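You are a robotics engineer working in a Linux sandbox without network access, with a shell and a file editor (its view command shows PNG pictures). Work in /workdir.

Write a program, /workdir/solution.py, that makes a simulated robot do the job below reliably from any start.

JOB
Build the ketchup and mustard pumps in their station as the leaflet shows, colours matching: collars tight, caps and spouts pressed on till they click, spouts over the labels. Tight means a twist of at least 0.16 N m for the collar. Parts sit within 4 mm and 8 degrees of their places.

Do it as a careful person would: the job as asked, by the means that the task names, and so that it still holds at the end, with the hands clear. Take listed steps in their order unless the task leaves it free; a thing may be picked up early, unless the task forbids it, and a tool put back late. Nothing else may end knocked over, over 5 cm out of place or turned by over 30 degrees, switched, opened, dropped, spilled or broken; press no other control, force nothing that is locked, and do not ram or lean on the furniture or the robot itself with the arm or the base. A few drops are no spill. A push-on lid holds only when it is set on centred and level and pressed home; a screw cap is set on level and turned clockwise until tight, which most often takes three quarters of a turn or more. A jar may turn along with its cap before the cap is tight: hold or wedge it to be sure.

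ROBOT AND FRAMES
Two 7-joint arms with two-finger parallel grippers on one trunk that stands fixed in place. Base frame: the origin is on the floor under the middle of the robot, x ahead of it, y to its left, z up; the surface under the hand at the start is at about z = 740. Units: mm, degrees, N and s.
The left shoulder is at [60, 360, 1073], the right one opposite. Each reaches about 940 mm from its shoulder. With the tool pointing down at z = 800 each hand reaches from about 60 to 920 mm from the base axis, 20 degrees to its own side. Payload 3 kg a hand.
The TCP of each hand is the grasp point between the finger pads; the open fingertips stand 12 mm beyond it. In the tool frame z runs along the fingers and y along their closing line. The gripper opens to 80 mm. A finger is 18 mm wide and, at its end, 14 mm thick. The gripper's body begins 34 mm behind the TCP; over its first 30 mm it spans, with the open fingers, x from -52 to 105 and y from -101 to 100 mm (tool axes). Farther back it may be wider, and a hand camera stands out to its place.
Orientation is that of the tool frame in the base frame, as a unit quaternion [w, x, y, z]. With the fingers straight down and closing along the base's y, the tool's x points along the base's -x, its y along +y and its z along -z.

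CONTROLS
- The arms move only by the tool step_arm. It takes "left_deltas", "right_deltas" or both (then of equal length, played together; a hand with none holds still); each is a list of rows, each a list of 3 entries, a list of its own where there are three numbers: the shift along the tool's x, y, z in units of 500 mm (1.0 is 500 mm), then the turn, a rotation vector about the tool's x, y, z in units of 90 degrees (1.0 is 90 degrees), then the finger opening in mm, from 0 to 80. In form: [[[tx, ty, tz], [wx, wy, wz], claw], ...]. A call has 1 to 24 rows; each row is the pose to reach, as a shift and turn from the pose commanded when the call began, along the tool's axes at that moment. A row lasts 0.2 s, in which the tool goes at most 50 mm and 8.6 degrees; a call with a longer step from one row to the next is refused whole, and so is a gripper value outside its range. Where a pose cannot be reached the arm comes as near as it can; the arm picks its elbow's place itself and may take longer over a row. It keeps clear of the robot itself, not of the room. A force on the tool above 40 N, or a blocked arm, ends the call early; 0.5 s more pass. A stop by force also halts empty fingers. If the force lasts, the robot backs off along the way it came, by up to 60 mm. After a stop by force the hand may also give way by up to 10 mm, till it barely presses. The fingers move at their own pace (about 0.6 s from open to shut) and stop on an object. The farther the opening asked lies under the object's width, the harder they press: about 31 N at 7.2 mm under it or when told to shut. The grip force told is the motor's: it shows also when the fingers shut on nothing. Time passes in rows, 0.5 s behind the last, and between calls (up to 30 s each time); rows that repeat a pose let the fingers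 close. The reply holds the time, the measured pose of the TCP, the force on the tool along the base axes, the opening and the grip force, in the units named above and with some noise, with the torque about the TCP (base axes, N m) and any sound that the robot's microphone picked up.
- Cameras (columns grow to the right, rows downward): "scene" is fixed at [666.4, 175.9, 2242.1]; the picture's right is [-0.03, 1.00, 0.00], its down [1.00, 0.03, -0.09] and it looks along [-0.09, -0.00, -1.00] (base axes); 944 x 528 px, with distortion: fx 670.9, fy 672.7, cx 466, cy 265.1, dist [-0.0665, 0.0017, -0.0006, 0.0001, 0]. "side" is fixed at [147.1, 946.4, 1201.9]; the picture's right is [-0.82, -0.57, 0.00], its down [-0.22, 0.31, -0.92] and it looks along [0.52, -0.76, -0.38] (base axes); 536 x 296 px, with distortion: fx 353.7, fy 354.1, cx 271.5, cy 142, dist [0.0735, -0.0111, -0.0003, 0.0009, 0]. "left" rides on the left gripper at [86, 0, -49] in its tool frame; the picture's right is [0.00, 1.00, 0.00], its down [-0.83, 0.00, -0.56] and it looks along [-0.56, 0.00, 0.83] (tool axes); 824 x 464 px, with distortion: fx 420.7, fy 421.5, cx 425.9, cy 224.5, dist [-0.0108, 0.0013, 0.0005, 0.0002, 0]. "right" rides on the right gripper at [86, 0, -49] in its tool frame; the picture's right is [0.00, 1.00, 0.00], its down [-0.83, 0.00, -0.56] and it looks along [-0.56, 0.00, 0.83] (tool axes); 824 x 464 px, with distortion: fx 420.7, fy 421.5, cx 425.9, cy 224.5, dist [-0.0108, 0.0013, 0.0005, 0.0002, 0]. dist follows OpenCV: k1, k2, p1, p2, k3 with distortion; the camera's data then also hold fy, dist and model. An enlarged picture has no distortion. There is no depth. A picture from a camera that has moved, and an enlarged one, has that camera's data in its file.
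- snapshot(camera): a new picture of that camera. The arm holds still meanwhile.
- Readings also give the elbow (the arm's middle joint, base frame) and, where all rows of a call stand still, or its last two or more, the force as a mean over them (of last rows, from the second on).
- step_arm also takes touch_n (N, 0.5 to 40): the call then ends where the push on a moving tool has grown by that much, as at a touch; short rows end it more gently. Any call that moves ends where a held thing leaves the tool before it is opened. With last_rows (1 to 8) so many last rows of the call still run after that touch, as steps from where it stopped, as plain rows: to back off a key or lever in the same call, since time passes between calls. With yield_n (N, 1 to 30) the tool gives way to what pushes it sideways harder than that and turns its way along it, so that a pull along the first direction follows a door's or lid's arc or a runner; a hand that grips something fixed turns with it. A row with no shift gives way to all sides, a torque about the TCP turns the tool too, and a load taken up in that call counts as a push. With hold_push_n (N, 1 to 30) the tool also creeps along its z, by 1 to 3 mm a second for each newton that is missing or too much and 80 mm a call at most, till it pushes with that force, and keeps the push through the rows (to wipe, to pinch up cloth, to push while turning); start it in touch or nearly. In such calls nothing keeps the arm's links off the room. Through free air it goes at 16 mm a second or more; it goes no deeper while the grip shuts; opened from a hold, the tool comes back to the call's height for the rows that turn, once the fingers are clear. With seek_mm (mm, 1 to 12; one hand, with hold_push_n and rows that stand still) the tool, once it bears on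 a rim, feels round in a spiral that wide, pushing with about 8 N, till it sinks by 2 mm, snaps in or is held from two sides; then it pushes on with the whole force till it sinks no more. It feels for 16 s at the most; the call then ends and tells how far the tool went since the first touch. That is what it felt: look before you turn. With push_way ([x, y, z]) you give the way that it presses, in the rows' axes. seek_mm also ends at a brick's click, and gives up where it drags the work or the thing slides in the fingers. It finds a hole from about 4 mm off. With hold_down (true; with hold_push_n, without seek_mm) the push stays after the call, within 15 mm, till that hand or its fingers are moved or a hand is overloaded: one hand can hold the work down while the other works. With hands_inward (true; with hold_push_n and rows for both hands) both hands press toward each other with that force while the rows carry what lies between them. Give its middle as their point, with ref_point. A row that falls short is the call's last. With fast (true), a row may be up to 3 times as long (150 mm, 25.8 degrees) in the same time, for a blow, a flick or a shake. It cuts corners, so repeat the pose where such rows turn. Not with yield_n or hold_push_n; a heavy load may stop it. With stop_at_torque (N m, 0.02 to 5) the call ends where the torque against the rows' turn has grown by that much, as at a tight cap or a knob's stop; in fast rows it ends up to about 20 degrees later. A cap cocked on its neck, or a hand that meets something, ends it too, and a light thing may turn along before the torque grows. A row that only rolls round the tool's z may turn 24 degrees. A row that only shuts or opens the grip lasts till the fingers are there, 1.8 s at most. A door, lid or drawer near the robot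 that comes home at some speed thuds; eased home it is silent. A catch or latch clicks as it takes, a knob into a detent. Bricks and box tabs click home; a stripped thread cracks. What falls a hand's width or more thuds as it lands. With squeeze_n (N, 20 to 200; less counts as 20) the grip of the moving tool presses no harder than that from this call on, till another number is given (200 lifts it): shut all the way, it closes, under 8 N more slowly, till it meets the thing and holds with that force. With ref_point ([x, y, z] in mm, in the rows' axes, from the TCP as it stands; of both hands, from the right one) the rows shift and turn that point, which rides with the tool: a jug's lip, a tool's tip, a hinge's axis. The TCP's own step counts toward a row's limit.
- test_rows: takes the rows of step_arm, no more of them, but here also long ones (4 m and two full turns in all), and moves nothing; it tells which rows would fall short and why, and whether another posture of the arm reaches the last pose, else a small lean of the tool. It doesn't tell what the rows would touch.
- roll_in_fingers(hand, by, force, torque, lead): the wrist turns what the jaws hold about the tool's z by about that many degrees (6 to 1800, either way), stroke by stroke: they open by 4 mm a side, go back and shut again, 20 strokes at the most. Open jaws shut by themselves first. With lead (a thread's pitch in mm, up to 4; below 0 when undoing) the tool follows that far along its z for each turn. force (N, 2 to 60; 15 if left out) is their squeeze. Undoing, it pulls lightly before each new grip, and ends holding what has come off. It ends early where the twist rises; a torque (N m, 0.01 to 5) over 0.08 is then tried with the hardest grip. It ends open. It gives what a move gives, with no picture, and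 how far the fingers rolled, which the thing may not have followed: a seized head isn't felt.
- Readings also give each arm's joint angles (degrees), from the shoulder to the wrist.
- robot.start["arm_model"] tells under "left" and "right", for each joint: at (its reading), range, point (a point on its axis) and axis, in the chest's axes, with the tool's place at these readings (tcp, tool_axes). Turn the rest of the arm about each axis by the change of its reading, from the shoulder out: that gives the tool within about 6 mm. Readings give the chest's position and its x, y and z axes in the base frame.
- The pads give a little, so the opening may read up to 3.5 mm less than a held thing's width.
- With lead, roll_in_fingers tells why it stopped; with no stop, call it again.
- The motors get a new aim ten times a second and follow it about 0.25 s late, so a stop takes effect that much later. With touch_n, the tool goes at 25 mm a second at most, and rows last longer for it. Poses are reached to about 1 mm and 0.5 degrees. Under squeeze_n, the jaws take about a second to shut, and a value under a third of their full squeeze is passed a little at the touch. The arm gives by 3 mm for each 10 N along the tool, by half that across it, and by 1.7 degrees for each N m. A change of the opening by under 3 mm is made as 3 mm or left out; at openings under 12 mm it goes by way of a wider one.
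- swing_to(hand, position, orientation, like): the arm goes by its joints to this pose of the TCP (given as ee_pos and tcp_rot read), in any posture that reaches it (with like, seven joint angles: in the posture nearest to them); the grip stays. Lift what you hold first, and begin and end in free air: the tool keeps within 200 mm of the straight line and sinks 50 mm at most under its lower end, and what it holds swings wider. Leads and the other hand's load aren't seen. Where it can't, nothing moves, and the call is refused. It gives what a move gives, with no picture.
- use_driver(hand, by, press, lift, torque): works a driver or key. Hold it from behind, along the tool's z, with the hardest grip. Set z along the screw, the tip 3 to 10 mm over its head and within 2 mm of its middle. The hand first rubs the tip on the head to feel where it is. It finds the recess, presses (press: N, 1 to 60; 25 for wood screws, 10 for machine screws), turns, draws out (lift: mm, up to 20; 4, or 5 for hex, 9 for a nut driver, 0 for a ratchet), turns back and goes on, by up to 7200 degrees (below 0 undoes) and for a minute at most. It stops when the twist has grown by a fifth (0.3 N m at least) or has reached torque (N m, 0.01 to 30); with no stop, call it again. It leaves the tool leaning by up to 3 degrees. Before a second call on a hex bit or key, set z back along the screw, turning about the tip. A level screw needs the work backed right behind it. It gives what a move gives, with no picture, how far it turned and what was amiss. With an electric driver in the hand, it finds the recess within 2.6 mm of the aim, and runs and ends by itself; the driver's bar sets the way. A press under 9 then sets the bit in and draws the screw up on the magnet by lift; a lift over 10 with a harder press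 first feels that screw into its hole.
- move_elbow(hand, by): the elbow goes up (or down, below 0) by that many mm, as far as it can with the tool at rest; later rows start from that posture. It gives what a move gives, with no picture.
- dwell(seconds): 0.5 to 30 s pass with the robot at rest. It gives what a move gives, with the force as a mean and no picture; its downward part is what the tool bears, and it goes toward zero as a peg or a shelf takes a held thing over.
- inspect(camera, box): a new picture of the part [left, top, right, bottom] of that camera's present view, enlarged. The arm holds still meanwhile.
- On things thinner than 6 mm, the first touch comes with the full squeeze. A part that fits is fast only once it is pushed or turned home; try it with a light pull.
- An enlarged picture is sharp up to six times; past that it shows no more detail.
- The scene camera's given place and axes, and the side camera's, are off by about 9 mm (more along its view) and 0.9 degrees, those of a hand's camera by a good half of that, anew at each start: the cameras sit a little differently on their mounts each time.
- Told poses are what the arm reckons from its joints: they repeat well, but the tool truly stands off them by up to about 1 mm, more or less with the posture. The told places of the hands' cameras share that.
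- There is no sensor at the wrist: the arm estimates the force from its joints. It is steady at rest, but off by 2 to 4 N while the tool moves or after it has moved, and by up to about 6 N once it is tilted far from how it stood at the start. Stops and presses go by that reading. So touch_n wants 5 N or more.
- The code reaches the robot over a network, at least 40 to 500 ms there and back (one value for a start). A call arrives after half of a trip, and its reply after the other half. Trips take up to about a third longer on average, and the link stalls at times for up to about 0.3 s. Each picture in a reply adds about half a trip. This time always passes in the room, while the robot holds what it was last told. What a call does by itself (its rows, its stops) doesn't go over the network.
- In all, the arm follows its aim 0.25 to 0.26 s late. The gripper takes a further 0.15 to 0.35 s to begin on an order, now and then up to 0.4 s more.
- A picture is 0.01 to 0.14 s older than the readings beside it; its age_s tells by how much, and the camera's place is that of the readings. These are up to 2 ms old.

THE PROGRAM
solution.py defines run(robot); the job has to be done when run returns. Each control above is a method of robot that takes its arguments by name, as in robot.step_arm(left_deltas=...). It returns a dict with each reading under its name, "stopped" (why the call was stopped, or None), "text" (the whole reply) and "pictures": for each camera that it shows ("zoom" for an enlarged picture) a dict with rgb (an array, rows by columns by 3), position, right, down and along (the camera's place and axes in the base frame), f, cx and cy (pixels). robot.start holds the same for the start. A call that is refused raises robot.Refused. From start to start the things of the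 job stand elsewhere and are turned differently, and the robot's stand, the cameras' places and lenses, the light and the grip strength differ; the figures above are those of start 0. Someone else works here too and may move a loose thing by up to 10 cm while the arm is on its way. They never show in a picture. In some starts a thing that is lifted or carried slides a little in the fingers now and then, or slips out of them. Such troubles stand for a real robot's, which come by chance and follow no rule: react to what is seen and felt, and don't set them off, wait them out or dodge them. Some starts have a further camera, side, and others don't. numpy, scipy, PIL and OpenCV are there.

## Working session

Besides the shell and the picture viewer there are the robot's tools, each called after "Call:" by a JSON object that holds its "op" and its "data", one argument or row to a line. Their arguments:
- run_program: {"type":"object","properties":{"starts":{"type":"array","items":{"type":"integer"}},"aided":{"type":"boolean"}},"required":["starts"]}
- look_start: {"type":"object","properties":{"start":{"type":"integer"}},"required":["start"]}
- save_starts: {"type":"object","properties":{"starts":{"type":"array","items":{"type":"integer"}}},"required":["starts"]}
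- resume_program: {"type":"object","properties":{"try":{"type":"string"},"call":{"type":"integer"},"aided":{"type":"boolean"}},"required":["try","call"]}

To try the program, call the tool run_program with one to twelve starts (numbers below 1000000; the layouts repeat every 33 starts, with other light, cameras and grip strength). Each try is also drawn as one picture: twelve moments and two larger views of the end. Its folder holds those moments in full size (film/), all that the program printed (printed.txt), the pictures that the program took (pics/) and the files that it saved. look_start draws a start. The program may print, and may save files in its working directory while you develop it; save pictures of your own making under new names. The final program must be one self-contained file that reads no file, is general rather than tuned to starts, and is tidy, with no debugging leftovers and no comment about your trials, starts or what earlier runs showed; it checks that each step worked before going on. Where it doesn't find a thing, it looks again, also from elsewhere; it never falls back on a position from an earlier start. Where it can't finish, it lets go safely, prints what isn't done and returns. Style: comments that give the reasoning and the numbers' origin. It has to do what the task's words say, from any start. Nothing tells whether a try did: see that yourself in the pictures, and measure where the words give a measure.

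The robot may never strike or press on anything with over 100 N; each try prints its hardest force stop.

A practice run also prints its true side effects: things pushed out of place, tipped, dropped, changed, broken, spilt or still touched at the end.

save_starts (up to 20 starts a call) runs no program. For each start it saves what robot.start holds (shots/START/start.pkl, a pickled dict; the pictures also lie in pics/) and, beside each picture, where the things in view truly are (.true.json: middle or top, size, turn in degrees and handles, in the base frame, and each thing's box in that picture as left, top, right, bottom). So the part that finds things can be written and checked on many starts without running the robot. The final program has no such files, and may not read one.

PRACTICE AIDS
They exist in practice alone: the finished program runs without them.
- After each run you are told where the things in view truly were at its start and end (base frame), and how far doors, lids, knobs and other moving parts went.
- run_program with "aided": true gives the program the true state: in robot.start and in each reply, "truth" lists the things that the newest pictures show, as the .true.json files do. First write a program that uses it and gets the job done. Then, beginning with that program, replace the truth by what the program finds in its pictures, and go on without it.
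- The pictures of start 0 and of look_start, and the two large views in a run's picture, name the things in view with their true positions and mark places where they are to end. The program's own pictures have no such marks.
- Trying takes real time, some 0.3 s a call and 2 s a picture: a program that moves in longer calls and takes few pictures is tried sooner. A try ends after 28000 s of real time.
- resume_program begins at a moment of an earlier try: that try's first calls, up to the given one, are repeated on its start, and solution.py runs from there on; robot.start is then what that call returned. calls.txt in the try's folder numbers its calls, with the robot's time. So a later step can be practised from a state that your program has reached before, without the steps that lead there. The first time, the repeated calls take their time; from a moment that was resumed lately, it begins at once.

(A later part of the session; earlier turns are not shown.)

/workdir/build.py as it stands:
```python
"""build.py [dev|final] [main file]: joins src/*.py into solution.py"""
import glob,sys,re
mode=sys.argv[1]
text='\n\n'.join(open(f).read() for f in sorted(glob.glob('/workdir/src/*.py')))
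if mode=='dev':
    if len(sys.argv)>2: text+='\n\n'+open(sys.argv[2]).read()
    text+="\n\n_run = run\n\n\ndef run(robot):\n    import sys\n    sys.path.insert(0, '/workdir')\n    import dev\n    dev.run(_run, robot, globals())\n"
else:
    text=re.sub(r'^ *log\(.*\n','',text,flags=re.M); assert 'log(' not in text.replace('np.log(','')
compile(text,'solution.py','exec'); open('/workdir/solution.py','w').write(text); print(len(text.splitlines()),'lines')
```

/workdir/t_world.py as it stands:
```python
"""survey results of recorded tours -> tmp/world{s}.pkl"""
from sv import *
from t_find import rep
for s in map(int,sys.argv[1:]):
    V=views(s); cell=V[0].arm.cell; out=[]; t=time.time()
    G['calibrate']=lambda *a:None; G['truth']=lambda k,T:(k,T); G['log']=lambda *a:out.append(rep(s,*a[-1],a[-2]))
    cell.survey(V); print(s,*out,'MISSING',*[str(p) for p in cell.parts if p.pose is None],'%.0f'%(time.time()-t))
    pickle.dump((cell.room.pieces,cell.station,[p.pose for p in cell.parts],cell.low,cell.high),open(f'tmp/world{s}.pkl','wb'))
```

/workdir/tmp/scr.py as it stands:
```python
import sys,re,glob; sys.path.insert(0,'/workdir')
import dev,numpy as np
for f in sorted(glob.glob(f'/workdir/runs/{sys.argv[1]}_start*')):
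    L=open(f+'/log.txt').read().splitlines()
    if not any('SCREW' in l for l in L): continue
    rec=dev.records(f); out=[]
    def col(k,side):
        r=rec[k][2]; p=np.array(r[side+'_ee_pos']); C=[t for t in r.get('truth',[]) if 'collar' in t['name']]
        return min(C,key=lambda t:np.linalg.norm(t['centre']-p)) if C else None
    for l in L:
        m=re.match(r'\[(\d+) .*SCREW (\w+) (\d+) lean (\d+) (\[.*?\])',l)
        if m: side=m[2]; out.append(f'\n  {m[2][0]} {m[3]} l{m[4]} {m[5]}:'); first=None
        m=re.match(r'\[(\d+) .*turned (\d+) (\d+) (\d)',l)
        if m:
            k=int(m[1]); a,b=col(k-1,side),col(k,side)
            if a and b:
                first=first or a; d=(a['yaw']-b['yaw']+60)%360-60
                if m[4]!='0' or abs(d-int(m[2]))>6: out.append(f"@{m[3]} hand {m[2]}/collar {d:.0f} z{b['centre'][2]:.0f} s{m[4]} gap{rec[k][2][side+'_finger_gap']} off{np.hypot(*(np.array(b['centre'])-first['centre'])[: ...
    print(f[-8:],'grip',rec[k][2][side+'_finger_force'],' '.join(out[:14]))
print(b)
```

```bash
cd /workdir && sed -n '/def rep/,/^$/p' t_find.py | head -20; (python t_world.py 1 3 4 6 9 10 11 > tmp/p1.txt 2>&1 &) ; timeout 570 python t_world.py 12 13 14 16 17 22 23 > tmp/p2.txt 2>&1; sleep 1; cat tmp/p1.txt tmp/p2.txt | cut -c1-600
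```

```text
def rep(s,kind,T,share):
    c=apply(T,CEN[kind.name]); C=[t for t in tl.truth(s) if t['name']==NAMES.get(kind.name,kind.name)]
    t=min(C,key=lambda t:np.linalg.norm(t['centre']-c)); e=c-t['centre']; tilt=angle_between(T[:3,2],Z); dt=(tilt-t['tilt'])*(kind is not BALL)
    if kind is SPRING: dt=min(dt,180-tilt-t['tilt'],key=abs)
    dy=wrap(heading(T[:,0])-t['yaw']) if kind in(BODY,SPOUT) else 0
    if np.linalg.norm(e)>40 and kind is SPOUT: return f'?{share:.2f}'
    bad=np.linalg.norm(e)>4 or abs(dt)>9 or abs(dy)>7
    return f'{kind.name} {share:.2f} !!{np.linalg.norm(e):.0f} dt{dt:.0f} dy{dy:.0f} at {c.round()}' if bad else f'{kind.name[:2]}{share*100:.0f}'
if __name__=='__main__':
  for s in map(int,sys.argv[1:]):
    V=views(s); t=time.time(); out=[]
    lo,hi,F=find_furniture(V,(350,-850),(1250,900)); S=find_station(V,lo,hi)
    tr=[x for x in tl.truth(s) if x['name']=='sauce station'][0]
    out.append(f"table {lo} {hi} station {S[:2,3]-tr['centre'][:2]} {wrap(heading(S[:,0])-tr['yaw']):.1f} t{time.time()-t:.0f}")
    known=F+STATION.at(S)+Solid(box((0,2000),(-2000,2000),(700,TABLE)))
    g=Grid((lo[0]-20,lo[1],742),(965,hi[1],880),4); fl=[]
    for wanted,shades in(([BODY],COLOURS),([SPOUT,PLUNGER,COLLAR,CAP],COLOURS),([SPRING]*2,['steel'])):
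        for c in shades:
            f=find_parts(wanted,c,V,g,known); fl+=f; out+=[rep(s,*x) for x in f]+[f'MISSING {c} {len(wanted)-len(f)}']*(len(f)<len(wanted))
            for k,T,_ in f: known+=k.solid.at(T)
1 bo75 bo89 ca90 co86 sp82 pl78 co90 ca84 pl83 ?0.82 sp69 sp57 ba79 ba70 ba70 ba70 MISSING 47
3 bo80 bo89 ca90 co86 spout 0.83 !!1 dt-4 dy65 at [707. 529. 753.] pl73 co92 ca91 pl84 ?0.83 sp54 sp55 ba74 ba74 ba70 ba70 MISSING 51
4 bo74 bo92 co92 ca86 sp84 pl79 ca88 co88 ?0.87 pl79 sp62 sp58 ba75 ba75 ba75 ba67 MISSING 48
6 bo89 bo91 co90 ca94 sp77 pl79 ca90 co88 pl89 ?0.82 sp71 sp57 ba74 ba70 ba57 ba55 MISSING 58
9 bo92 bo76 co90 ca87 sp84 pl66 co92 ca86 ?0.83 pl79 sp64 sp53 ba70 ba70 ba69 ba68 MISSING 49
10 bo87 bo91 co90 ca89 sp86 pl80 ca91 co89 pl85 ?0.83 sp63 sp53 ba76 ba71 ba71 ba57 MISSING 49
11 bo74 bo95 co89 spout 0.85 !!1 dt1 dy9 at [491. 473. 754.] ca72 pl73 ca93 co89 ?0.83 pl89 sp64 sp49 ba80 ba72 ba67 ba65 MISSING 69
12 bo75 bo91 ca94 pl87 co84 sp84 co92 ca90 ?0.86 pl81 sp65 sp63 ba71 ba70 ba63 ba57 MISSING 62
13 bo90 bo94 ca93 co86 sp84 pl82 co92 ca92 pl87 ?0.87 sp46 sp39 ba72 ba70 ba68 ba57 MISSING 72
14 bo72 bo94 co83 ca88 sp81 pl86 ca93 co93 ?0.85 pl83 sp57 sp54 ba70 ba68 ba66 ba63 MISSING 63
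16 bo92 bo93 co91 ca79 sp85 pl82 ca93 co93 ?0.86 pl81 sp51 sp45 ba72 ba68 ba65 ba58 MISSING 56
17 bo73 bo82 co86 ca84 pl79 sp78 ca93 co93 ?0.90 pl82 sp52 sp40 ba78 ba73 ba67 ba53 MISSING 67
22 bo78 bo92 co96 ca92 pl88 sp83 ca87 co85 pl82 ?0.86 sp68 sp66 ba80 ba78 ba76 ba73 MISSING 54
23 bo93 bo71 co92 ca89 sp86 pl91 co94 ca93 ?0.84 pl80 sp53 sp55 ba72 ba68 ba53 ba52 MISSING 55
```

```bash
cd /workdir && python build.py dev && cp -r src tmp/src_r31 && python -c "import solution" && python -m pyflakes solution.py 2>&1 | head
```

```text
2172 lines
python3.13: No module named pyflakes
```

Call:
{"op": "run_program", "data": {
  "starts": [1,4,7,8,9,11,13,15,18,23],
  "aided": true
}}

```text
start 1: the program ran to its end; ended at 1324 s after 629 calls; force stops 0; side effects: none; picture: runs/031_start1/film.png
truly, at the start (base frame, mm): sauce station middle [697.0, 55.0, 787.0], turned 96.0 degrees; pump body middle [862.0, 394.0, 783.0], turned 105.0 degrees; valve ball middle [543.0, 172.0, 747.0], turned -119.0 degrees; valve ball middle [479.0, 170.0, 747.0], turned -68.0 degrees; spring middle [671.0, 222.0, 759.0], turned 175.0 degrees; plunger middle [575.0, 352.0, 785.0], turned -101.0 degrees; pump body middle [738.0, -294.0, 807.0], turned -90.0 degrees; valve ball middle [497.0, -255.0, 747.0], turned -161.0 degrees; valve ball middle [701.0, -386.0, 747.0], turned 96.0 degrees; spring middle [482.0, -72.0, 775.0], turned 80.0 degrees; plunger middle [734.0, -206.0, 785.0], turned 95.0 degrees; collar middle [574.0, 44.0, 749.0], turned 106.0 degrees; plunger cap middle [527.0, 230.0, 756.0], turned 160.0 degrees; spout middle [513.0, 451.0, 760.0], turned -77.0 degrees; collar middle [678.0, -195.0, 757.0], turned -65.0 degrees;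 plunger cap middle [479.0, -119.0, 751.0], turned -2.0 degrees
truly, at the end (base frame, mm): sauce station middle [695.0, 52.0, 787.0], turned 96.0 degrees; pump body middle [703.0, -13.0, 806.0], turned 96.0 degrees; valve ball middle [687.0, -14.0, 763.0], turned -67.0 degrees; valve ball middle [736.0, -9.0, 847.0], turned -71.0 degrees; spring middle [687.0, -14.0, 796.0], turned 159.0 degrees; plunger middle [687.0, -14.0, 869.0], turned -103.0 degrees; pump body middle [690.0, 118.0, 806.0], turned 96.0 degrees; spring middle [672.0, 116.0, 796.0], turned 80.0 degrees; plunger middle [673.0, 116.0, 869.0], turned 7.0 degrees; collar middle [687.0, -14.0, 853.0], turned 95.0 degrees; plunger cap middle [687.0, -14.0, 906.0], turned -129.0 degrees; spout middle [762.0, -7.0, 870.0], turned 96.0 degrees; collar middle [674.0, 116.0, 853.0], turned -156.0 degrees; plunger cap middle [673.0, 116.0, 906.0], turned 2.0 degrees; spout middle [749.0, 123.0, 870.0], turned 94.0 degrees
Both pumps are built.

start 4: the program ran to its end; ended at 2131 s after 1085 calls; force stops 0; side effects: none; picture: runs/031_start4/film.png
truly, at the start (base frame, mm): sauce station middle [626.0, -5.0, 787.0], turned -88.0 degrees; pump body middle [773.0, 119.0, 783.0], turned -13.0 degrees; valve ball middle [885.0, 278.0, 747.0], turned 73.0 degrees; valve ball middle [482.0, 27.0, 747.0], turned -63.0 degrees; spring middle [791.0, 440.0, 775.0], turned 47.0 degrees; plunger middle [762.0, -42.0, 777.0], turned 87.0 degrees; pump body middle [720.0, -345.0, 807.0], turned -90.0 degrees; valve ball middle [789.0, -86.0, 747.0], turned 4.0 degrees; valve ball middle [747.0, -98.0, 747.0], turned -109.0 degrees; spring middle [830.0, -217.0, 775.0], turned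 -8.0 degrees; plunger middle [486.0, -172.0, 777.0], turned 47.0 degrees; collar middle [657.0, 193.0, 757.0], turned 165.0 degrees; plunger cap middle [732.0, 51.0, 751.0], turned 9.0 degrees; spout middle [560.0, 444.0, 755.0], turned 7.0 degrees; collar middle [497.0, -110.0, 749.0], turned -69.0 degrees; plunger cap middle [471.0, -283.0, 751.0], turned 120.0 degrees
truly, at the end (base frame, mm): sauce station middle [627.0, -5.0, 787.0], turned -88.0 degrees; pump body middle [625.0, 60.0, 806.0], turned -88.0 degrees; valve ball middle [591.0, 60.0, 847.0], turned 139.0 degrees; spring middle [642.0, 61.0, 796.0], turned 4.0 degrees; plunger middle [641.0, 61.0, 869.0], turned -105.0 degrees; pump body middle [630.0, -72.0, 806.0], turned -88.0 degrees; valve ball middle [789.0, -86.0, 747.0], turned 4.0 degrees; spring middle [647.0, -71.0, 796.0], turned 6.0 degrees; plunger middle [646.0, -71.0, 869.0], turned 51.0 degrees; collar middle [641.0, 61.0, 853.0], turned -119.0 degrees; plunger cap middle [641.0, 61.0, 906.0], turned 158.0 degrees; spout middle [560.0, 444.0, 755.0], turned 7.0 degrees; collar middle [646.0, -71.0, 853.0], turned -73.0 degrees; plunger cap middle [646.0, -71.0, 906.0], turned 122.0 degrees; spout middle [502.0, -387.0, 756.0], turned 140.0 degrees
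yellow pump's plunger: the red cap slipped out of the right hand
yellow pump's outlet ball: the right hand got no hold of the steel ball
yellow pump's outlet ball: the right hand got no hold of the steel ball
yellow pump's outlet ball: the right hand got no hold of the steel ball
yellow pump's outlet ball: the right hand got no hold of the steel ball
yellow pump's outlet ball: the steel ball is nowhere to be seen
yellow pump's outlet ball: the steel ball is nowhere to be seen
yellow pump's outlet ball: the steel ball is nowhere to be seen
yellow pump's outlet ball: the steel ball is nowhere to be seen
yellow pump's outlet ball: the steel ball is nowhere to be seen
yellow pump's outlet ball: the steel ball is nowhere to be seen
Not done: yellow pump's outlet ball, red pump's spout, yellow pump's spout

start 7: the program ran to its end; ended at 1358 s after 703 calls; force stops 0; side effects: none; picture: runs/031_start7/film.png
truly, at the start (base frame, mm): sauce station middle [701.0, 20.0, 787.0], turned -93.0 degrees; pump body middle [720.0, 345.0, 807.0], turned -90.0 degrees; valve ball middle [475.0, -34.0, 747.0], turned -175.0 degrees; valve ball middle [483.0, 260.0, 747.0], turned 101.0 degrees; spring middle [805.0, 14.0, 775.0], turned 90.0 degrees; plunger middle [876.0, 312.0, 777.0], turned 24.0 degrees; pump body middle [880.0, -407.0, 777.0], turned -79.0 degrees; valve ball middle [479.0, -220.0, 747.0], turned -61.0 degrees; valve ball middle [448.0, -70.0, 747.0], turned -34.0 degrees; spring middle [810.0, -120.0, 775.0], turned 44.0 degrees; plunger middle [502.0, -89.0, 777.0], turned -67.0 degrees; collar middle [545.0, 292.0, 757.0], turned 47.0 degrees; plunger cap middle [563.0, -18.0, 751.0], turned -179.0 degrees; spout middle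 [514.0, 134.0, 752.0], turned -4.0 degrees; collar middle [616.0, -186.0, 757.0], turned 119.0 degrees; plunger cap middle [591.0, -99.0, 751.0], turned -29.0 degrees
truly, at the end (base frame, mm): sauce station middle [703.0, 29.0, 787.0], turned -95.0 degrees; pump body middle [710.0, 94.0, 806.0], turned -95.0 degrees; valve ball middle [676.0, 97.0, 847.0], turned -15.0 degrees; valve ball middle [726.0, 92.0, 763.0], turned 131.0 degrees; spring middle [727.0, 91.0, 796.0], turned 148.0 degrees; plunger middle [726.0, 93.0, 869.0], turned -44.0 degrees; pump body middle [698.0, -37.0, 806.0], turned -95.0 degrees; spring middle [715.0, -38.0, 797.0], turned 30.0 degrees; plunger middle [714.0, -38.0, 869.0], turned -71.0 degrees; collar middle [726.0, 92.0, 853.0], turned 47.0 degrees; plunger cap middle [726.0, 93.0, 906.0], turned 176.0 degrees; spout middle [650.0, 99.0, 870.0], turned -96.0 degrees; collar middle [714.0, -39.0, 853.0], turned 93.0 degrees; plunger cap middle [714.0, -38.0, 906.0], turned -98.0 degrees; spout middle [639.0, -33.0, 870.0], turned -94.0 degrees
red pump's collar: the robot refused a move: row 1 steps farther than a row can; nothing moved
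Both pumps are built.

start 8: the program ran to its end; ended at 1662 s after 857 calls; force stops 0; side effects: none; picture: runs/031_start8/film.png
truly, at the start (base frame, mm): sauce station middle [645.0, 178.0, 787.0], turned 153.0 degrees; pump body middle [607.0, 333.0, 789.0], turned -11.0 degrees; valve ball middle [784.0, 408.0, 755.0], turned -171.0 degrees; valve ball middle [752.0, 410.0, 755.0], turned -179.0 degrees; spring middle [519.0, 498.0, 751.0], turned -90.0 degrees; plunger middle [756.0, 472.0, 785.0], turned -108.0 degrees; pump body middle [770.0, -195.0, 807.0], turned -90.0 degrees; valve ball middle [707.0, -27.0, 755.0], turned -79.0 degrees; valve ball middle [609.0, -40.0, 755.0], turned 16.0 degrees; spring middle [572.0, -335.0, 775.0], turned 168.0 degrees; plunger middle [669.0, -313.0, 777.0], turned -154.0 degrees; collar middle [595.0, 614.0, 749.0], turned -47.0 degrees; plunger cap middle [854.0, 232.0, 751.0], turned 172.0 degrees; spout middle [685.0, 605.0, 752.0], turned 8.0 degrees; collar middle [862.0, 99.0, 749.0], turned 125.0 degrees; plunger cap middle [827.0, -48.0, 759.0], turned -144.0 degrees
truly, at the end (base frame, mm): sauce station middle [644.0, 178.0, 787.0], turned 153.0 degrees; pump body middle [704.0, 147.0, 806.0], turned 153.0 degrees; spring middle [696.0, 132.0, 796.0], turned -47.0 degrees; plunger middle [697.0, 133.0, 869.0], turned -168.0 degrees; pump body middle [586.0, 207.0, 806.0], turned 153.0 degrees; spring middle [579.0, 192.0, 796.0], turned 173.0 degrees; plunger middle [579.0, 193.0, 869.0], turned -146.0 degrees; collar middle [697.0, 133.0, 853.0], turned -52.0 degrees; plunger cap middle [697.0, 133.0, 906.0], turned 11.0 degrees; spout middle [731.0, 201.0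, 870.0], turned 153.0 degrees; collar middle [579.0, 193.0, 853.0], turned -81.0 degrees; plunger cap middle [579.0, 193.0, 906.0], turned -13.0 degrees; spout middle [614.0, 260.0, 870.0], turned 152.0 degrees
red pump's barrel ball: no hand gets at the steel ball
red pump's barrel ball: no hand gets at the steel ball
red pump's cap: the left hand got no hold of the red cap
red pump's cap: the left hand got no hold of the red cap
red pump's spout: the red spout has to be taken anew
Both pumps are built.

start 9: the program ran to its end; ended at 1319 s after 698 calls; force stops 0; side effects: none; picture: runs/031_start9/film.png
truly, at the start (base frame, mm): sauce station middle [664.0, 112.0, 787.0], turned -93.0 degrees; pump body middle [720.0, 445.0, 807.0], turned -90.0 degrees; valve ball middle [559.0, 92.0, 747.0], turned 93.0 degrees; valve ball middle [484.0, 330.0, 747.0], turned 11.0 degrees; spring middle [774.0, 340.0, 783.0], turned -170.0 degrees; plunger middle [547.0, 586.0, 777.0], turned -40.0 degrees; pump body middle [901.0, -317.0, 777.0], turned 1.0 degrees; valve ball middle [552.0, 34.0, 747.0], turned -117.0 degrees; valve ball middle [560.0, -52.0, 747.0], turned 116.0 degrees; spring middle [548.0, 152.0, 775.0], turned -85.0 degrees; plunger middle [506.0, -37.0, 777.0], turned 59.0 degrees; collar middle [554.0, 401.0, 757.0], turned 26.0 degrees; plunger cap middle [499.0, 196.0, 751.0], turned -8.0 degrees; spout middle [784.0, 227.0, 752.0], turned -26.0 degrees; collar middle [677.0, -181.0, 757.0], turned 55.0 degrees; plunger cap middle [495.0, 89.0, 751.0], turned 161.0 degrees
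truly, at the end (base frame, mm): sauce station middle [667.0, 111.0, 787.0], turned -94.0 degrees; pump body middle [672.0, 178.0, 806.0], turned -94.0 degrees; valve ball middle [638.0, 180.0, 847.0], turned -120.0 degrees; valve ball middle [688.0, 177.0, 763.0], turned -47.0 degrees; plunger middle [688.0, 177.0, 869.0], turned -38.0 degrees; pump body middle [663.0, 44.0, 806.0], turned -94.0 degrees; valve ball middle [629.0, 46.0, 847.0], turned 52.0 degrees; valve ball middle [679.0, 43.0, 763.0], turned -180.0 degrees; spring middle [679.0, 43.0, 796.0], turned -98.0 degrees; plunger middle [679.0, 43.0, 869.0], turned 53.0 degrees; collar middle [688.0, 177.0, 853.0], turned 17.0 degrees; plunger cap middle [688.0, 177.0, 906.0], turned 27.0 degrees; spout middle [612.0, 182.0, 870.0], turned -95.0 degrees; collar middle [679.0, 43.0, 853.0], turned -22.0 degrees; plunger cap middle [679.0, 43.0, 906.0], turned 158.0 degrees; spout middle [604.0, 48.0, 870.0], turned -95.0 degrees
yellow pump's collar: the robot refused a move: row 1 steps farther than a row can; nothing moved
yellow pump's collar: the left arm fell short
yellow pump's collar: the left arm fell short
Both pumps are built.

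start 11: the program ran to its end; ended at 1120 s after 623 calls; force stops 0; side effects: none; picture: runs/031_start11/film.png
truly, at the start (base frame, mm): sauce station middle [653.0, 59.0, 787.0], turned -13.0 degrees; pump body middle [611.0, 555.0, 779.0], turned -4.0 degrees; valve ball middle [776.0, 205.0, 747.0], turned -107.0 degrees; valve ball middle [826.0, 402.0, 747.0], turned 164.0 degrees; spring middle [707.0, 193.0, 775.0], turned 177.0 degrees; plunger middle [676.0, 211.0, 749.0], turned -170.0 degrees; pump body middle [720.0, -245.0, 807.0], turned -90.0 degrees; valve ball middle [479.0, -261.0, 747.0], turned 50.0 degrees; valve ball middle [810.0, -224.0, 747.0], turned -138.0 degrees; spring middle [737.0, -53.0, 775.0], turned 23.0 degrees; plunger middle [558.0, -191.0, 785.0], turned 172.0 degrees; collar middle [526.0, 220.0, 749.0], turned -55.0 degrees; plunger cap middle [644.0, 212.0, 751.0], turned -86.0 degrees; spout middle [491.0, 473.0, 754.0], turned -31.0 degrees; collar middle [551.0, -268.0, 757.0], turned -42.0 degrees; plunger cap middle [602.0, -70.0, 758.0], turned -125.0 degrees
truly, at the end (base frame, mm): sauce station middle [651.0, 60.0, 787.0], turned -13.0 degrees; pump body middle [588.0, 75.0, 806.0], turned -13.0 degrees; valve ball middle [580.0, 42.0, 847.0], turned 140.0 degrees; valve ball middle [592.0, 91.0, 763.0], turned -100.0 degrees; spring middle [593.0, 92.0, 796.0], turned -100.0 degrees; plunger middle [591.0, 91.0, 869.0], turned -108.0 degrees; pump body middle [717.0, 46.0, 806.0], turned -13.0 degrees; plunger middle [720.0, 63.0, 869.0], turned 177.0 degrees; collar middle [592.0, 91.0, 853.0], turned -34.0 degrees; plunger cap middle [591.0, 91.0, 906.0], turned -1.0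 degrees; spout middle [575.0, 17.0, 870.0], turned -14.0 degrees; collar middle [720.0, 62.0, 853.0], turned -31.0 degrees; plunger cap middle [720.0, 63.0, 906.0], turned 177.0 degrees; spout middle [703.0, -12.0, 870.0], turned -13.0 degrees
Both pumps are built.

start 13: the program ran to its end; ended at 1231 s after 623 calls; force stops 0; side effects: none; picture: runs/031_start13/film.png
truly, at the start (base frame, mm): sauce station middle [728.0, 102.0, 787.0], turned -82.0 degrees; pump body middle [823.0, 457.0, 807.0], turned -93.0 degrees; valve ball middle [612.0, 25.0, 747.0], turned -63.0 degrees; valve ball middle [528.0, 139.0, 747.0], turned 46.0 degrees; spring middle [529.0, 364.0, 775.0], turned 178.0 degrees; plunger middle [876.0, 59.0, 777.0], turned 52.0 degrees; pump body middle [806.0, -287.0, 807.0], turned -87.0 degrees; valve ball middle [651.0, -263.0, 755.0], turned 7.0 degrees; valve ball middle [574.0, 114.0, 747.0], turned -155.0 degrees; spring middle [631.0, -329.0, 783.0], turned 107.0 degrees; plunger middle [608.0, -60.0, 749.0], turned -5.0 degrees; collar middle [596.0, 226.0, 749.0], turned 140.0 degrees; plunger cap middle [733.0, 366.0, 759.0], turned 99.0 degrees; spout middle [699.0, 536.0, 756.0], turned 56.0 degrees; collar middle [783.0, -145.0, 757.0], turned -143.0 degrees; plunger cap middle [547.0, 64.0, 751.0], turned 6.0 degrees
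truly, at the end (base frame, mm): sauce station middle [728.0, 102.0, 787.0], turned -82.0 degrees; pump body middle [720.0, 168.0, 806.0], turned -83.0 degrees; valve ball middle [705.0, 34.0, 847.0], turned 149.0 degrees; valve ball middle [735.0, 170.0, 763.0], turned 11.0 degrees; spring middle [736.0, 171.0, 796.0], turned 172.0 degrees; plunger middle [735.0, 170.0, 869.0], turned -70.0 degrees; pump body middle [738.0, 38.0, 806.0], turned -82.0 degrees; valve ball middle [754.0, 40.0, 763.0], turned 9.0 degrees; valve ball middle [686.0, 164.0, 847.0], turned 60.0 degrees; spring middle [755.0, 40.0, 796.0], turned 106.0 degrees; plunger middle [754.0, 40.0, 869.0], turned 48.0 degrees; collar middle [735.0, 170.0, 853.0], turned -173.0 degrees; plunger cap middle [735.0, 170.0, 906.0], turned 89.0 degrees; spout middle [660.0, 161.0, 870.0], turned -84.0 degrees; collar middle [754.0, 40.0, 853.0], turned -113.0 degrees; plunger cap middle [754.0, 40.0, 906.0], turned 2.0 degrees
red pump's spout: the red spout has to be taken anew
Both pumps are built.

start 15: the program ran to its end; ended at 2994 s after 1237 calls; force stops 0; side effects: none; picture: runs/031_start15/film.png
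truly, at the start (base frame, mm): sauce station middle [690.0, 61.0, 787.0], turned -91.0 degrees; pump body middle [730.0, 449.0, 807.0], turned -83.0 degrees; valve ball middle [860.0, 94.0, 747.0], turned -20.0 degrees; valve ball middle [562.0, 177.0, 747.0], turned -122.0 degrees; spring middle [823.0, 104.0, 775.0], turned -99.0 degrees; plunger middle [855.0, -24.0, 777.0], turned -44.0 degrees; pump body middle [674.0, -275.0, 807.0], turned -90.0 degrees; valve ball middle [583.0, -216.0, 755.0], turned 26.0 degrees; valve ball middle [774.0, -112.0, 747.0], turned -30.0 degrees; spring middle [562.0, -43.0, 775.0], turned -14.0 degrees; plunger middle [809.0, -164.0, 777.0], turned -144.0 degrees; collar middle [488.0, 151.0, 749.0], turned -142.0 degrees; plunger cap middle [573.0, 123.0, 751.0], turned 4.0 degrees; spout middle [548.0, 499.0, 758.0], turned 117.0 degrees; collar middle [566.0, -428.0, 749.0], turned -141.0 degrees; plunger cap middle [546.0, 48.0, 751.0], turned -131.0 degrees
truly, at the end (base frame, mm): sauce station middle [692.0, 64.0, 787.0], turned -91.0 degrees; pump body middle [694.0, 129.0, 806.0], turned -91.0 degrees; valve ball middle [860.0, 94.0, 747.0], turned -20.0 degrees; valve ball middle [710.0, 129.0, 763.0], turned -32.0 degrees; spring middle [711.0, 128.0, 796.0], turned 65.0 degrees; plunger middle [710.0, 129.0, 869.0], turned 124.0 degrees; pump body middle [691.0, -3.0, 806.0], turned -91.0 degrees; valve ball middle [661.0, 130.0, 847.0], turned -122.0 degrees; spring middle [708.0, -4.0, 796.0], turned -11.0 degrees; plunger middle [707.0, -3.0, 869.0], turned -149.0 degrees; collar middle [710.0, 129.0, 853.0], turned -137.0 degrees; plunger cap middle [710.0, 129.0, 906.0], turned -3.0 degrees; spout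 middle [548.0, 499.0, 758.0], turned 117.0 degrees; collar middle [707.0, -3.0, 853.0], turned -142.0 degrees; plunger cap middle [707.0, -3.0, 906.0], turned -129.0 degrees; spout middle [520.0, -123.0, 761.0], turned 133.0 degrees
yellow pump's body: the yellow body slipped out of the right hand
yellow pump's body: the yellow body slipped out of the right hand
red pump's spring: the steel spring slipped out of the left hand
red pump's outlet ball: no hand gets at the steel ball
yellow pump's outlet ball: no hand gets at the steel ball
yellow pump's outlet ball: no hand gets at the steel ball
yellow pump's outlet ball: no hand gets at the steel ball
yellow pump's outlet ball: the steel ball is nowhere to be seen
yellow pump's outlet ball: the steel ball is nowhere to be seen
yellow pump's outlet ball: the steel ball is nowhere to be seen
yellow pump's outlet ball: the steel ball is nowhere to be seen
yellow pump's outlet ball: the steel ball is nowhere to be seen
yellow pump's outlet ball: the steel ball is nowhere to be seen
yellow pump's outlet ball: the steel ball is nowhere to be seen
Not done: yellow pump's outlet ball, red pump's spout, yellow pump's spout

start 18: the program ran to its end; ended at 1098 s after 584 calls; force stops 0; side effects: none; picture: runs/031_start18/film.png
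truly, at the start (base frame, mm): sauce station middle [704.0, 168.0, 787.0], turned 18.0 degrees; pump body middle [749.0, 541.0, 807.0], turned -82.0 degrees; valve ball middle [800.0, 303.0, 747.0], turned 162.0 degrees; valve ball middle [626.0, 459.0, 755.0], turned -154.0 degrees; spring middle [507.0, 189.0, 775.0], turned -65.0 degrees; plunger middle [567.0, 443.0, 785.0], turned -88.0 degrees; pump body middle [735.0, -218.0, 807.0], turned -83.0 degrees; valve ball middle [514.0, 106.0, 747.0], turned -5.0 degrees; valve ball middle [505.0, 276.0, 747.0], turned 18.0 degrees; spring middle [558.0, -286.0, 783.0], turned 148.0 degrees; plunger middle [504.0, 64.0, 777.0], turned -162.0 degrees; collar middle [484.0, 341.0, 749.0], turned 16.0 degrees; plunger cap middle [712.0, 352.0, 756.0], turned 124.0 degrees; spout middle [525.0, 581.0, 756.0], turned 90.0 degrees; collar middle [791.0, -55.0, 754.0], turned -131.0 degrees; plunger cap middle [607.0, -205.0, 759.0], turned 86.0 degrees
truly, at the end (base frame, mm): sauce station middle [700.0, 169.0, 787.0], turned 18.0 degrees; pump body middle [638.0, 149.0, 806.0], turned 18.0 degrees; valve ball middle [649.0, 117.0, 847.0], turned 18.0 degrees; valve ball middle [633.0, 164.0, 763.0], turned -99.0 degrees; spring middle [634.0, 165.0, 796.0], turned -18.0 degrees; plunger middle [634.0, 164.0, 869.0], turned -80.0 degrees; pump body middle [763.0, 189.0, 806.0], turned 19.0 degrees; valve ball middle [758.0, 204.0, 763.0], turned 172.0 degrees; valve ball middle [775.0, 157.0, 847.0], turned -37.0 degrees; spring middle [757.0, 205.0, 796.0], turned 150.0 degrees; plunger middle [758.0, 205.0, 869.0], turned -161.0 degrees; collar middle [633.0, 164.0, 853.0], turned 16.0 degrees; plunger cap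 middle [634.0, 164.0, 906.0], turned -142.0 degrees; spout middle [657.0, 92.0, 870.0], turned 18.0 degrees; collar middle [758.0, 204.0, 853.0], turned -115.0 degrees; plunger cap middle [758.0, 205.0, 906.0], turned 110.0 degrees
Both pumps are built.

start 23: the program ran to its end; ended at 1265 s after 700 calls; force stops 0; side effects: none; picture: runs/031_start23/film.png
truly, at the start (base frame, mm): sauce station middle [742.0, -64.0, 787.0], turned 169.0 degrees; pump body middle [810.0, 326.0, 807.0], turned -95.0 degrees; valve ball middle [601.0, 60.0, 747.0], turned 142.0 degrees; valve ball middle [503.0, -77.0, 747.0], turned 167.0 degrees; spring middle [770.0, 87.0, 775.0], turned 110.0 degrees; plunger middle [843.0, 59.0, 777.0], turned -136.0 degrees; pump body middle [727.0, -524.0, 777.0], turned 122.0 degrees; valve ball middle [818.0, -336.0, 755.0], turned -73.0 degrees; valve ball middle [761.0, -290.0, 755.0], turned 177.0 degrees; spring middle [526.0, -454.0, 751.0], turned -82.0 degrees; plunger middle [665.0, -328.0, 785.0], turned -23.0 degrees; collar middle [567.0, 110.0, 749.0], turned 82.0 degrees; plunger cap middle [613.0, 489.0, 751.0], turned -146.0 degrees; spout middle [613.0, 331.0, 760.0], turned 143.0 degrees; collar middle [544.0, -376.0, 756.0], turned 85.0 degrees; plunger cap middle [544.0, -155.0, 751.0], turned -134.0 degrees
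truly, at the end (base frame, mm): sauce station middle [742.0, -63.0, 787.0], turned 168.0 degrees; pump body middle [807.0, -76.0, 806.0], turned 168.0 degrees; spring middle [804.0, -93.0, 796.0], turned 169.0 degrees; plunger middle [805.0, -92.0, 869.0], turned -68.0 degrees; pump body middle [678.0, -50.0, 806.0], turned 168.0 degrees; spring middle [674.0, -65.0, 796.0], turned -73.0 degrees; plunger middle [675.0, -65.0, 869.0], turned -16.0 degrees; collar middle [804.0, -92.0, 853.0], turned 79.0 degrees; plunger cap middle [805.0, -92.0, 906.0], turned -25.0 degrees; spout middle [819.0, -17.0, 870.0], turned 170.0 degrees; collar middle [675.0, -65.0, 853.0], turned 63.0 degrees; plunger cap middle [675.0, -65.0, 906.0], turned -130.0 degrees; spout middle [690.0, 9.0, 870.0], turned 169.0 degrees
red pump's spout: the red spout lies otherwise than it seemed from afar
red pump's spout: the red spout has to be taken anew
Both pumps are built.
```

```bash
cd /workdir; for s in 1 4 7 8 9 11 13 15 18 23; do echo "== $s $(tail -1 runs/031_start$s/log.txt)"; grep PRINT runs/031_start$s/log.txt | cut -c1-130 | head -9; done; python tmp/scr.py 031 2>&1 | cut -c1-330; cat tmp/lg.sh
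```

```text
== 1 [629 1324s] real 2418 s, cpu 177 s, rss 292 MB
[629 1324s] PRINT Both pumps are built.
== 4 [1085 2131s] real 3344 s, cpu 423 s, rss 296 MB
[225 510s] PRINT yellow pump's plunger: the red cap slipped out of the right hand
[527 1120s] PRINT yellow pump's outlet ball: the right hand got no hold of the steel ball
[552 1164s] PRINT yellow pump's outlet ball: the right hand got no hold of the steel ball
[577 1209s] PRINT yellow pump's outlet ball: the right hand got no hold of the steel ball
[602 1254s] PRINT yellow pump's outlet ball: the right hand got no hold of the steel ball
[702 1413s] PRINT yellow pump's outlet ball: the steel ball is nowhere to be seen
[773 1550s] PRINT yellow pump's outlet ball: the steel ball is nowhere to be seen
[853 1688s] PRINT yellow pump's outlet ball: the steel ball is nowhere to be seen
[933 1828s] PRINT yellow pump's outlet ball: the steel ball is nowhere to be seen
== 7 [703 1358s] real 2712 s, cpu 185 s, rss 260 MB
[378 690s] PRINT red pump's collar: the robot refused a move: row 1 steps farther than a row can; nothing moved
[703 1358s] PRINT Both pumps are built.
== 8 [857 1662s] real 3097 s, cpu 332 s, rss 257 MB
[157 315s] PRINT red pump's barrel ball: no hand gets at the steel ball
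[177 376s] PRINT red pump's barrel ball: no hand gets at the steel ball
[597 1163s] PRINT red pump's cap: the left hand got no hold of the red cap
[617 1200s] PRINT red pump's cap: the left hand got no hold of the red cap
[752 1444s] PRINT red pump's spout: the red spout has to be taken anew
[857 1662s] PRINT Both pumps are built.
== 9 [698 1319s] real 2567 s, cpu 298 s, rss 302 MB
[436 810s] PRINT yellow pump's collar: the robot refused a move: row 1 steps farther than a row can; nothing moved
[441 824s] PRINT yellow pump's collar: the left arm fell short
[445 833s] PRINT yellow pump's collar: the left arm fell short
[698 1319s] PRINT Both pumps are built.
== 11 [623 1120s] real 2318 s, cpu 159 s, rss 268 MB
[623 1120s] PRINT Both pumps are built.
== 13 [623 1231s] real 2319 s, cpu 182 s, rss 293 MB
[514 1007s] PRINT red pump's spout: the red spout has to be taken anew
[623 1231s] PRINT Both pumps are built.
== 15 [1237 2994s] real 4597 s, cpu 737 s, rss 262 MB
[108 236s] PRINT yellow pump's body: the yellow body slipped out of the right hand
[139 314s] PRINT yellow pump's body: the yellow body slipped out of the right hand
[226 542s] PRINT red pump's spring: the steel spring slipped out of the left hand
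[622 1589s] PRINT red pump's outlet ball: no hand gets at the steel ball
[657 1693s] PRINT yellow pump's outlet ball: no hand gets at the steel ball
[670 1749s] PRINT yellow pump's outlet ball: no hand gets at the steel ball
[682 1805s] PRINT yellow pump's outlet ball: no hand gets at the steel ball
[774 2005s] PRINT yellow pump's outlet ball: the steel ball is nowhere to be seen
[845 2158s] PRINT yellow pump's outlet ball: the steel ball is nowhere to be seen
== 18 [584 1098s] real 2213 s, cpu 150 s, rss 258 MB
[584 1098s] PRINT Both pumps are built.
== 23 [700 1265s] real 2513 s, cpu 202 s, rss 296 MB
[573 1015s] PRINT red pump's spout: the red spout lies otherwise than it seemed from afar
[600 1062s] PRINT red pump's spout: the red spout has to be taken anew
[700 1265s] PRINT Both pumps are built.
1_start1 grip 44.5 
  l 80 l45 [ 0.  0. 15.]: @1134 hand 15/collar 12 z854 s1 gap40.7 off4; @1138 hand 3/collar 0 z853 s2 gap40.1 off4; 
  r 80 l45 [ 0.  0. 15.]: @1080 hand 39/collar 39 z853 s1 gap40.7 off1; @1081 hand 1/collar 0 z853 s2 gap40.1 off2;
_start11 grip 30.8 
  l 80 l45 [ 0.  0. 15.]: @78 hand 78/collar 79 z860 s1 gap40.1 off2; @793 hand 76/collar 76 z855 s1 gap40.7 off3; @1063 hand 29/collar 29 z853 s1 gap40.3 off1; @1065 hand 2/collar 0 z853 s2 gap40.6 off1; 
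  l 60 l45 [ 0.  0. 15.]: @1072 hand 52/collar 53 z853 s1 gap40.7 off1; @1078 hand 6/collar 6 z853 s2 gap40.4 off1;
_start13 grip 25.3 
  l 120 l40 [ 1.7 -1.  20.3]: @1079 hand 119/collar 108 z853 s0 gap40.9 off1; @1095 hand 16/collar 0 z853 s1 gap40.3 off1; @1108 hand 13/collar 0 z853 s2 gap40.3 off1; 
  l 120 l40 [ 1.7 -1.  20.3]: @1074 hand 113/collar 108 z853 s1 gap40.9 off1; @1092 hand 18/collar 1 z853 s2 gap40.3 off0;
_start15 grip 37.2 
  l 100 l40 [ 1.5 -1.2 20.3]: @1553 hand 55/collar 54 z853 s1 gap40.3 off4; @1554 hand 1/collar -1 z853 s2 gap40.7 off4; 
  r 120 l40 [ 1.7 -1.  20.3]: @1077 hand 6/collar 1 z853 s1 gap39.8 off1; @1086 hand 9/collar 1 z853 s2 gap40.0 off2;
_start18 grip 43.3 
  l 80 l45 [ 0.  0. 15.]: @1078 hand 39/collar 39 z853 s1 gap39.8 off2; @1084 hand 6/collar 0 z853 s2 gap40.2 off2; 
  l 80 l45 [ 0.  0. 15.]: @1089 hand 48/collar 45 z853 s1 gap40.2 off1; @1099 hand 10/collar 10 z853 s2 gap40.8 off1;
_start23 grip 31.1 
  r 40 l45 [ 0.  0. 15.]: @940 hand 19/collar 19 z854 s1 gap40.7 off1; @1046 hand 27/collar 27 z853 s1 gap40.7 off1; @1081 hand 35/collar 34 z853 s1 gap40.1 off1; @1087 hand 6/collar 0 z853 s2 gap40.1 off1; 
  r 80 l45 [ 0.  0. 15.]: @979 hand 19/collar 20 z854 s1 gap40.3 off0; @1089 hand 30/collar 18 z853 s1 gap40.1 off1; @1090 hand 2/collar -1 z853 s2 gap40.3 off1;
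1_start4 grip 38.4 
  l 60 l40 [-1.5  1.2 14.3]: @1066 hand 49/collar 46 z853 s1 gap41.0 off0; @1073 hand 7/collar 0 z853 s2 gap39.8 off1; 
  r 120 l40 [ 1.7 -1.  20.3]: @1060 hand 81/collar 81 z853 s1 gap40.2 off2; @1070 hand 10/collar 7 z853 s2 gap40.6 off1;
1_start7 grip 25.7 
  l 120 l40 [ 1.7 -1.  20.3]: @1680 hand 120/collar 84 z854 s0 gap39.9 off8; @1799 hand 119/collar 2 z854 s0 gap40.2 off8; 
  l 60 l40 [-0.  -1.9 20.3]: @1801 hand 1/collar -1 z853 s1 gap40.6 off0; @1803 hand 2/collar 0 z853 s2 gap40.7 off0; 
  r 80 l40 [ 1.5 -1.2 20.3]: @301 hand 61/collar 60 z859 s1 gap39.8 off1; @1458 hand 34/collar 34 z855 s1 gap40.2 off3; @1500 hand 42/collar 39 z853 s1 gap40.0 off2; @1516 hand 16/collar 12 z853 s2 gap40.7 off3;
1_start8 grip 33.7 
  l 60 l45 [ 0.  0. 15.]: @952 hand 50/collar 50 z854 s1 gap41.0 off0; @1061 hand 49/collar 49 z853 s1 gap40.6 off1; @1080 hand 19/collar 17 z853 s2 gap41.0 off0; 
  l 80 l45 [ 0.  0. 15.]: @224 hand 63/collar 63 z859 s1 gap41.0 off0; @464 hand 80/collar 80 z857 s1 gap40.3 off1; @1025 hand 80/collar 79 z854 s1 gap40.6 off1; @1068 hand 43/collar 43 z853 s1 gap41.0 off0; @1083 hand 14/collar 11 z853 s2 gap40.6 off1;
1_start9 grip 37.4 
  l 60 l40 [-1.7  1.  14.3]: @588 hand 48/collar 49 z857 s1 gap40.3 off4; @948 hand 60/collar 61 z854 s1 gap40.3 off2; @1065 hand 56/collar 56 z853 s1 gap40.0 off2; @1066 hand 1/collar 0 z853 s2 gap40.6 off2; 
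  l 120 l40 [ 1.7 -1.  20.3]: 
  l 60 l40 [-0.  -1.9 20.3]: 
  l 60 l40 [-0.  -1.9 20.3]: 
  l 60 l40 [-0.  -1.9 20.3]: @1101 hand 6/collar 3 z853 s1 gap39.8 off1; @1105 hand 4/collar 0 z853 s2 gap39.8 off1;
{'name': 'collar', 'centre': [678.0, 43.0, 853.0], 'size': [42.0, 42.0, 18.0], 'yaw': -22.0, 'tilt': 0, 'foot_top_z': [844.0, 862.0]}
#!/bin/bash
# lg.sh run start from to [all]
awk -v a=$3 -v b=$4 '{n=substr($1,2)+0; if($1 ~ /^\[/) cur=n; if(cur>=a && cur<=b) print}' runs/$1_start$2/log.txt | if [ -z "$5" ]; then grep -vE "(swing_to|dwell|step_arm|turned)"; else grep -v dwell | sed -E 's/; the commanded pose[^;]*//; s/stopped in row/STOP/; s/the force on the tool changed by as much as was asked/touch/; s/step_arm //'; fi | cut -c1-${W:-200}
```

```bash
cd /workdir && W=230 tmp/lg.sh 031 4 500 553 all | cut -c1-230; W=200 tmp/lg.sh 031 4 0 260 | grep -E "PICK|SETDOWN|PRINT|found steel" 
```

```text
[500 1072s] right swing_to [ 340.5 -399.3 1119.6] F [-0.1  1.4 -2.6] M [-22.   8.  15.] gap 44.1 
[501 1075s] left swing_to [ 482.2   26.2 1040. ] F [-1.8  1.3 -1.1] M [-24. -33.   2.] gap 44.1 
[502 1077s] left [483.9  26.8 809.1] F [-1.   0.   0.9] M [-19.  -6.   4.] gap 23.0 
[504 1078s] confirm steel ball [482.4  26.4 747. ] 0.57 moved [ 0.3 -0.1 -0. ] ERR [-0.4 -0.6  0. ] tilt 0/0
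[505 1082s] left [481.9  25.7 754.4] F [ 0.  -1.1 -0.8] M [ 17. -31.  16.] gap 23.0 
[506 1083s] left [481.9  25.8 754.4] F [ 0.1 -1.3 -0.9] M [ 17. -31.  17.] gap 12.5 
[507 1085s] left [ 481.8   25.9 1040.2] F [-0.9 -1.1 -0.6] M [  0. -34.   6.] gap 12.5 
[508 1090s] left swing_to [ 594.1   59.1 1040.1] F [-1.5 -1.1 -0.4] M [ -6. -58.  19.] gap 12.5 
[509 1092s] left [592.   59.  935.8] F [0.1 0.4 0.2] M [ -5. -10.  -2.] gap 12.5 
[511 1093s] pump red [625.9  59.4 839.3] 0.8 moved [-0.  -0.4 -0.4] 0.0 ERR [ 0.9 -0.6 -0.2] tilt 0/0 yaw -88/-88.0
[511 1093s] carried steel ball ERR [-1.4 -0.3  0.4] tilt 0/2
[512 1095s] left [594.   58.5 884.6] F [-0.7 -0.1 -0.9] M [  5. -14.   0.] gap 12.5 
[513 1096s] left [593.   58.2 874.6] F [-2.  -0.3  0.5] M [  6. -39.  20.] gap 12.5 
[513 1096s] excess -0.1
[514 1098s] left [593.   58.1 874.6] F [-1.9 -0.3  0.6] M [  6. -40.  20.] gap 21.4 
[515 1099s] left [592.9  58.6 929.6] F [-0.3  0.7 -0.3] M [ 10. -38. -17.] gap 21.4 
[517 1100s] PLACED steel ball   ERR [ 1.9 -1.8 -0.7] tilt 0/23
[518 1102s] left [ 592.6   58.3 1039.8] F [-1.5  0.3 -1. ] M [ -1. -47.  -5.] gap 21.4 
[519 1104s] left swing_to [ 566.4   43.1 1040.3] F [-1.7 -0.6 -0.7] M [ 22. -40.   8.] gap 21.4 
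[521 1105s] PICK steel ball right cost 0.9 lean 0 rel 0 [0.  0.  7.5] 14 0.8
[522 1109s] left swing_to [ 340.   400.8 1119.9] F [-0.6  0.7  0.2] M [ -5. -48.  -8.] gap 21.4 
[523 1113s] right swing_to [ 716.2 -114.4 1038.6] F [-1.9 -0.1 -3.2] M [ 0. -6. 15.] gap 44.1 
[524 1115s] right [789.8 -87.1 810.2] F [-2.1 -0.3 -1.5] M [ 4. -1. 17.] gap 23.0 
[526 1116s] confirm steel ball [789.8 -86.3 747. ] 0.58 moved [ 0.8 -0.1  0. ] ERR [-0.8  0.3 -0. ] tilt 0/0
[527 1120s] right [791.4 -86.1 758.7] F [-2.   0.9 -2.5] M [-12. -17.  12.] gap 23.0  the right forearm leant on something, up to 16 N
[527 1120s] PRINT yellow pump's outlet ball: the right hand got no hold of the steel ball
[528 1121s] right [790.3 -87.  834.6] F [-2.   0.4 -3.2] M [-11. -12.  -1.] gap 23.0  the right forearm leant on something, up to 17 N
[529 1123s] right [ 714.9 -113.7 1040.5] F [-0.5  0.8 -3. ] M [-11.   1.  12.] gap 23.0 
[530 1126s] right swing_to [ 775.7  -31.3 1039.1] F [-0.1  1.  -2.8] M [-5. 19. 12.] gap 23.0 
[533 1130s] right swing_to [ 646.   -48.4 1039.1] F [-0.5  1.2 -3.6] M [-1. 21.  7.] gap 23.0 
[536 1134s] right swing_to [ 685.3 -192.6 1039.5] F [ 0.4  1.3 -3.3] M [-24.  27.  13.] gap 23.0 
[539 1139s] right swing_to [ 828.7 -230.4 1039. ] F [-1.4  0.9 -2.5] M [-5.  5.  3.] gap 23.0 
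[542 1143s] right swing_to [ 845.5 -100.7 1039.3] F [-0.7  0.3 -3.4] M [-21.  -4.  12.] gap 23.0 
[545 1147s] right swing_to [ 830.4  -47.  1039.2] F [ 0.   1.4 -3.2] M [-13.  -6.  -8.] gap 23.0 
[547 1148s] found steel ball [790.8 -86.  747. ] [  0.   0. 100.] 0.7 ERR [1.8 0.  0. ] tilt 0/0
[547 1148s] PICK steel ball right cost 0.9 lean 0 rel 0 [0.  0.  7.5] 14 0.8
[548 1157s] right swing_to [ 715.9 -114.7 1039.2] F [-0.9 -0.5 -3.2] M [7. 7. 3.] gap 23.0 
[549 1160s] right [790.3 -86.4 808.5] F [-1.5  0.7 -3.9] M [-13.  -4.  12.] gap 23.0 
[551 1161s] confirm steel ball [790.2 -86.3 747. ] 0.63 moved [0.7 0.2 0. ] ERR [-0.6 -1.  -0. ] tilt 0/0
[552 1164s] right [791.7 -86.3 758.8] F [-0.8  0.6 -1.9] M [-8.  7.  8.] gap 23.0  the right forearm leant on something, up to 14 N
[552 1164s] PRINT yellow pump's outlet ball: the right hand got no hold of the steel ball
[553 1166s] right [790.3 -86.7 833.8] F [-0.6  0.8 -2.8] M [-5.  6.  7.] gap 23.0  the right forearm leant on something, up to 15 N
[79 113s] found steel spring [ 832.2 -217.5  774.9] [   0.2   -0.1 -100. ] 0.59 ERR [ 2.2 -0.5 -0.1] tilt 180/0
[79 113s] found steel spring [791.2 438.8 774.9] [ -2.3   1.8 100. ] 0.55 ERR [ 0.2 -1.2 -0.1] tilt 2/0
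[79 113s] found steel ball [747.6 -99.4 747. ] [  0.   0. 100.] 0.77 ERR [ 0.6 -1.4  0. ] tilt 0/0
[79 113s] found steel ball [790.4 -86.8 747. ] [  0.   0. 100.] 0.77 ERR [ 1.4 -0.8  0. ] tilt 0/0
[79 113s] found steel ball [885.6 277.2 747. ] [  0.   0. 100.] 0.75 ERR [ 0.6 -0.8  0. ] tilt 0/0
[79 113s] found steel ball [482.7  26.4 747. ] [  0.   0. 100.] 0.68 ERR [ 0.7 -0.6  0. ] tilt 0/0
[79 113s] PICK red body right cost 2.6 lean 56 rel 15 [ 0.5 18.9 16.2] 31 0.8
[99 178s] PICK yellow body right cost 0.4 lean 0 rel 0 [ 0.  17.  15.5] 31 0.8
[120 224s] PICK steel ball left cost 1.2 lean 18 rel 18 [ 0.8 -2.8  8.8] 14 0.8
[139 270s] PICK steel ball right cost 1.7 lean 42 rel 42 [-0.8 -0.5  9.3] 14 0.8
[158 315s] PICK steel spring left cost 0.1 lean 0 rel 0 [ 0.   0.  14.2] 21.5 0.8
[177 361s] PICK steel spring right cost 0.1 lean 0 rel 180 [ -0.   -0.  -14.2] 21.5 0.8
[196 407s] PICK red plunger right cost 0.4 lean 0 rel 0 [ 0.  0. 48.] 10 0.8
[215 457s] PICK red cap right cost 6.7 lean 7 rel 10 [-4.8 -5.5 13.8] 36 -2
[222 494s] SETDOWN red cap [526.  276.  765.8] 3.0
[225 510s] PRINT yellow pump's plunger: the red cap slipped out of the right hand
[247 546s] PICK yellow plunger right cost 0.0 lean 0 rel 0 [ 0.  0. 48.] 10 0.8
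```

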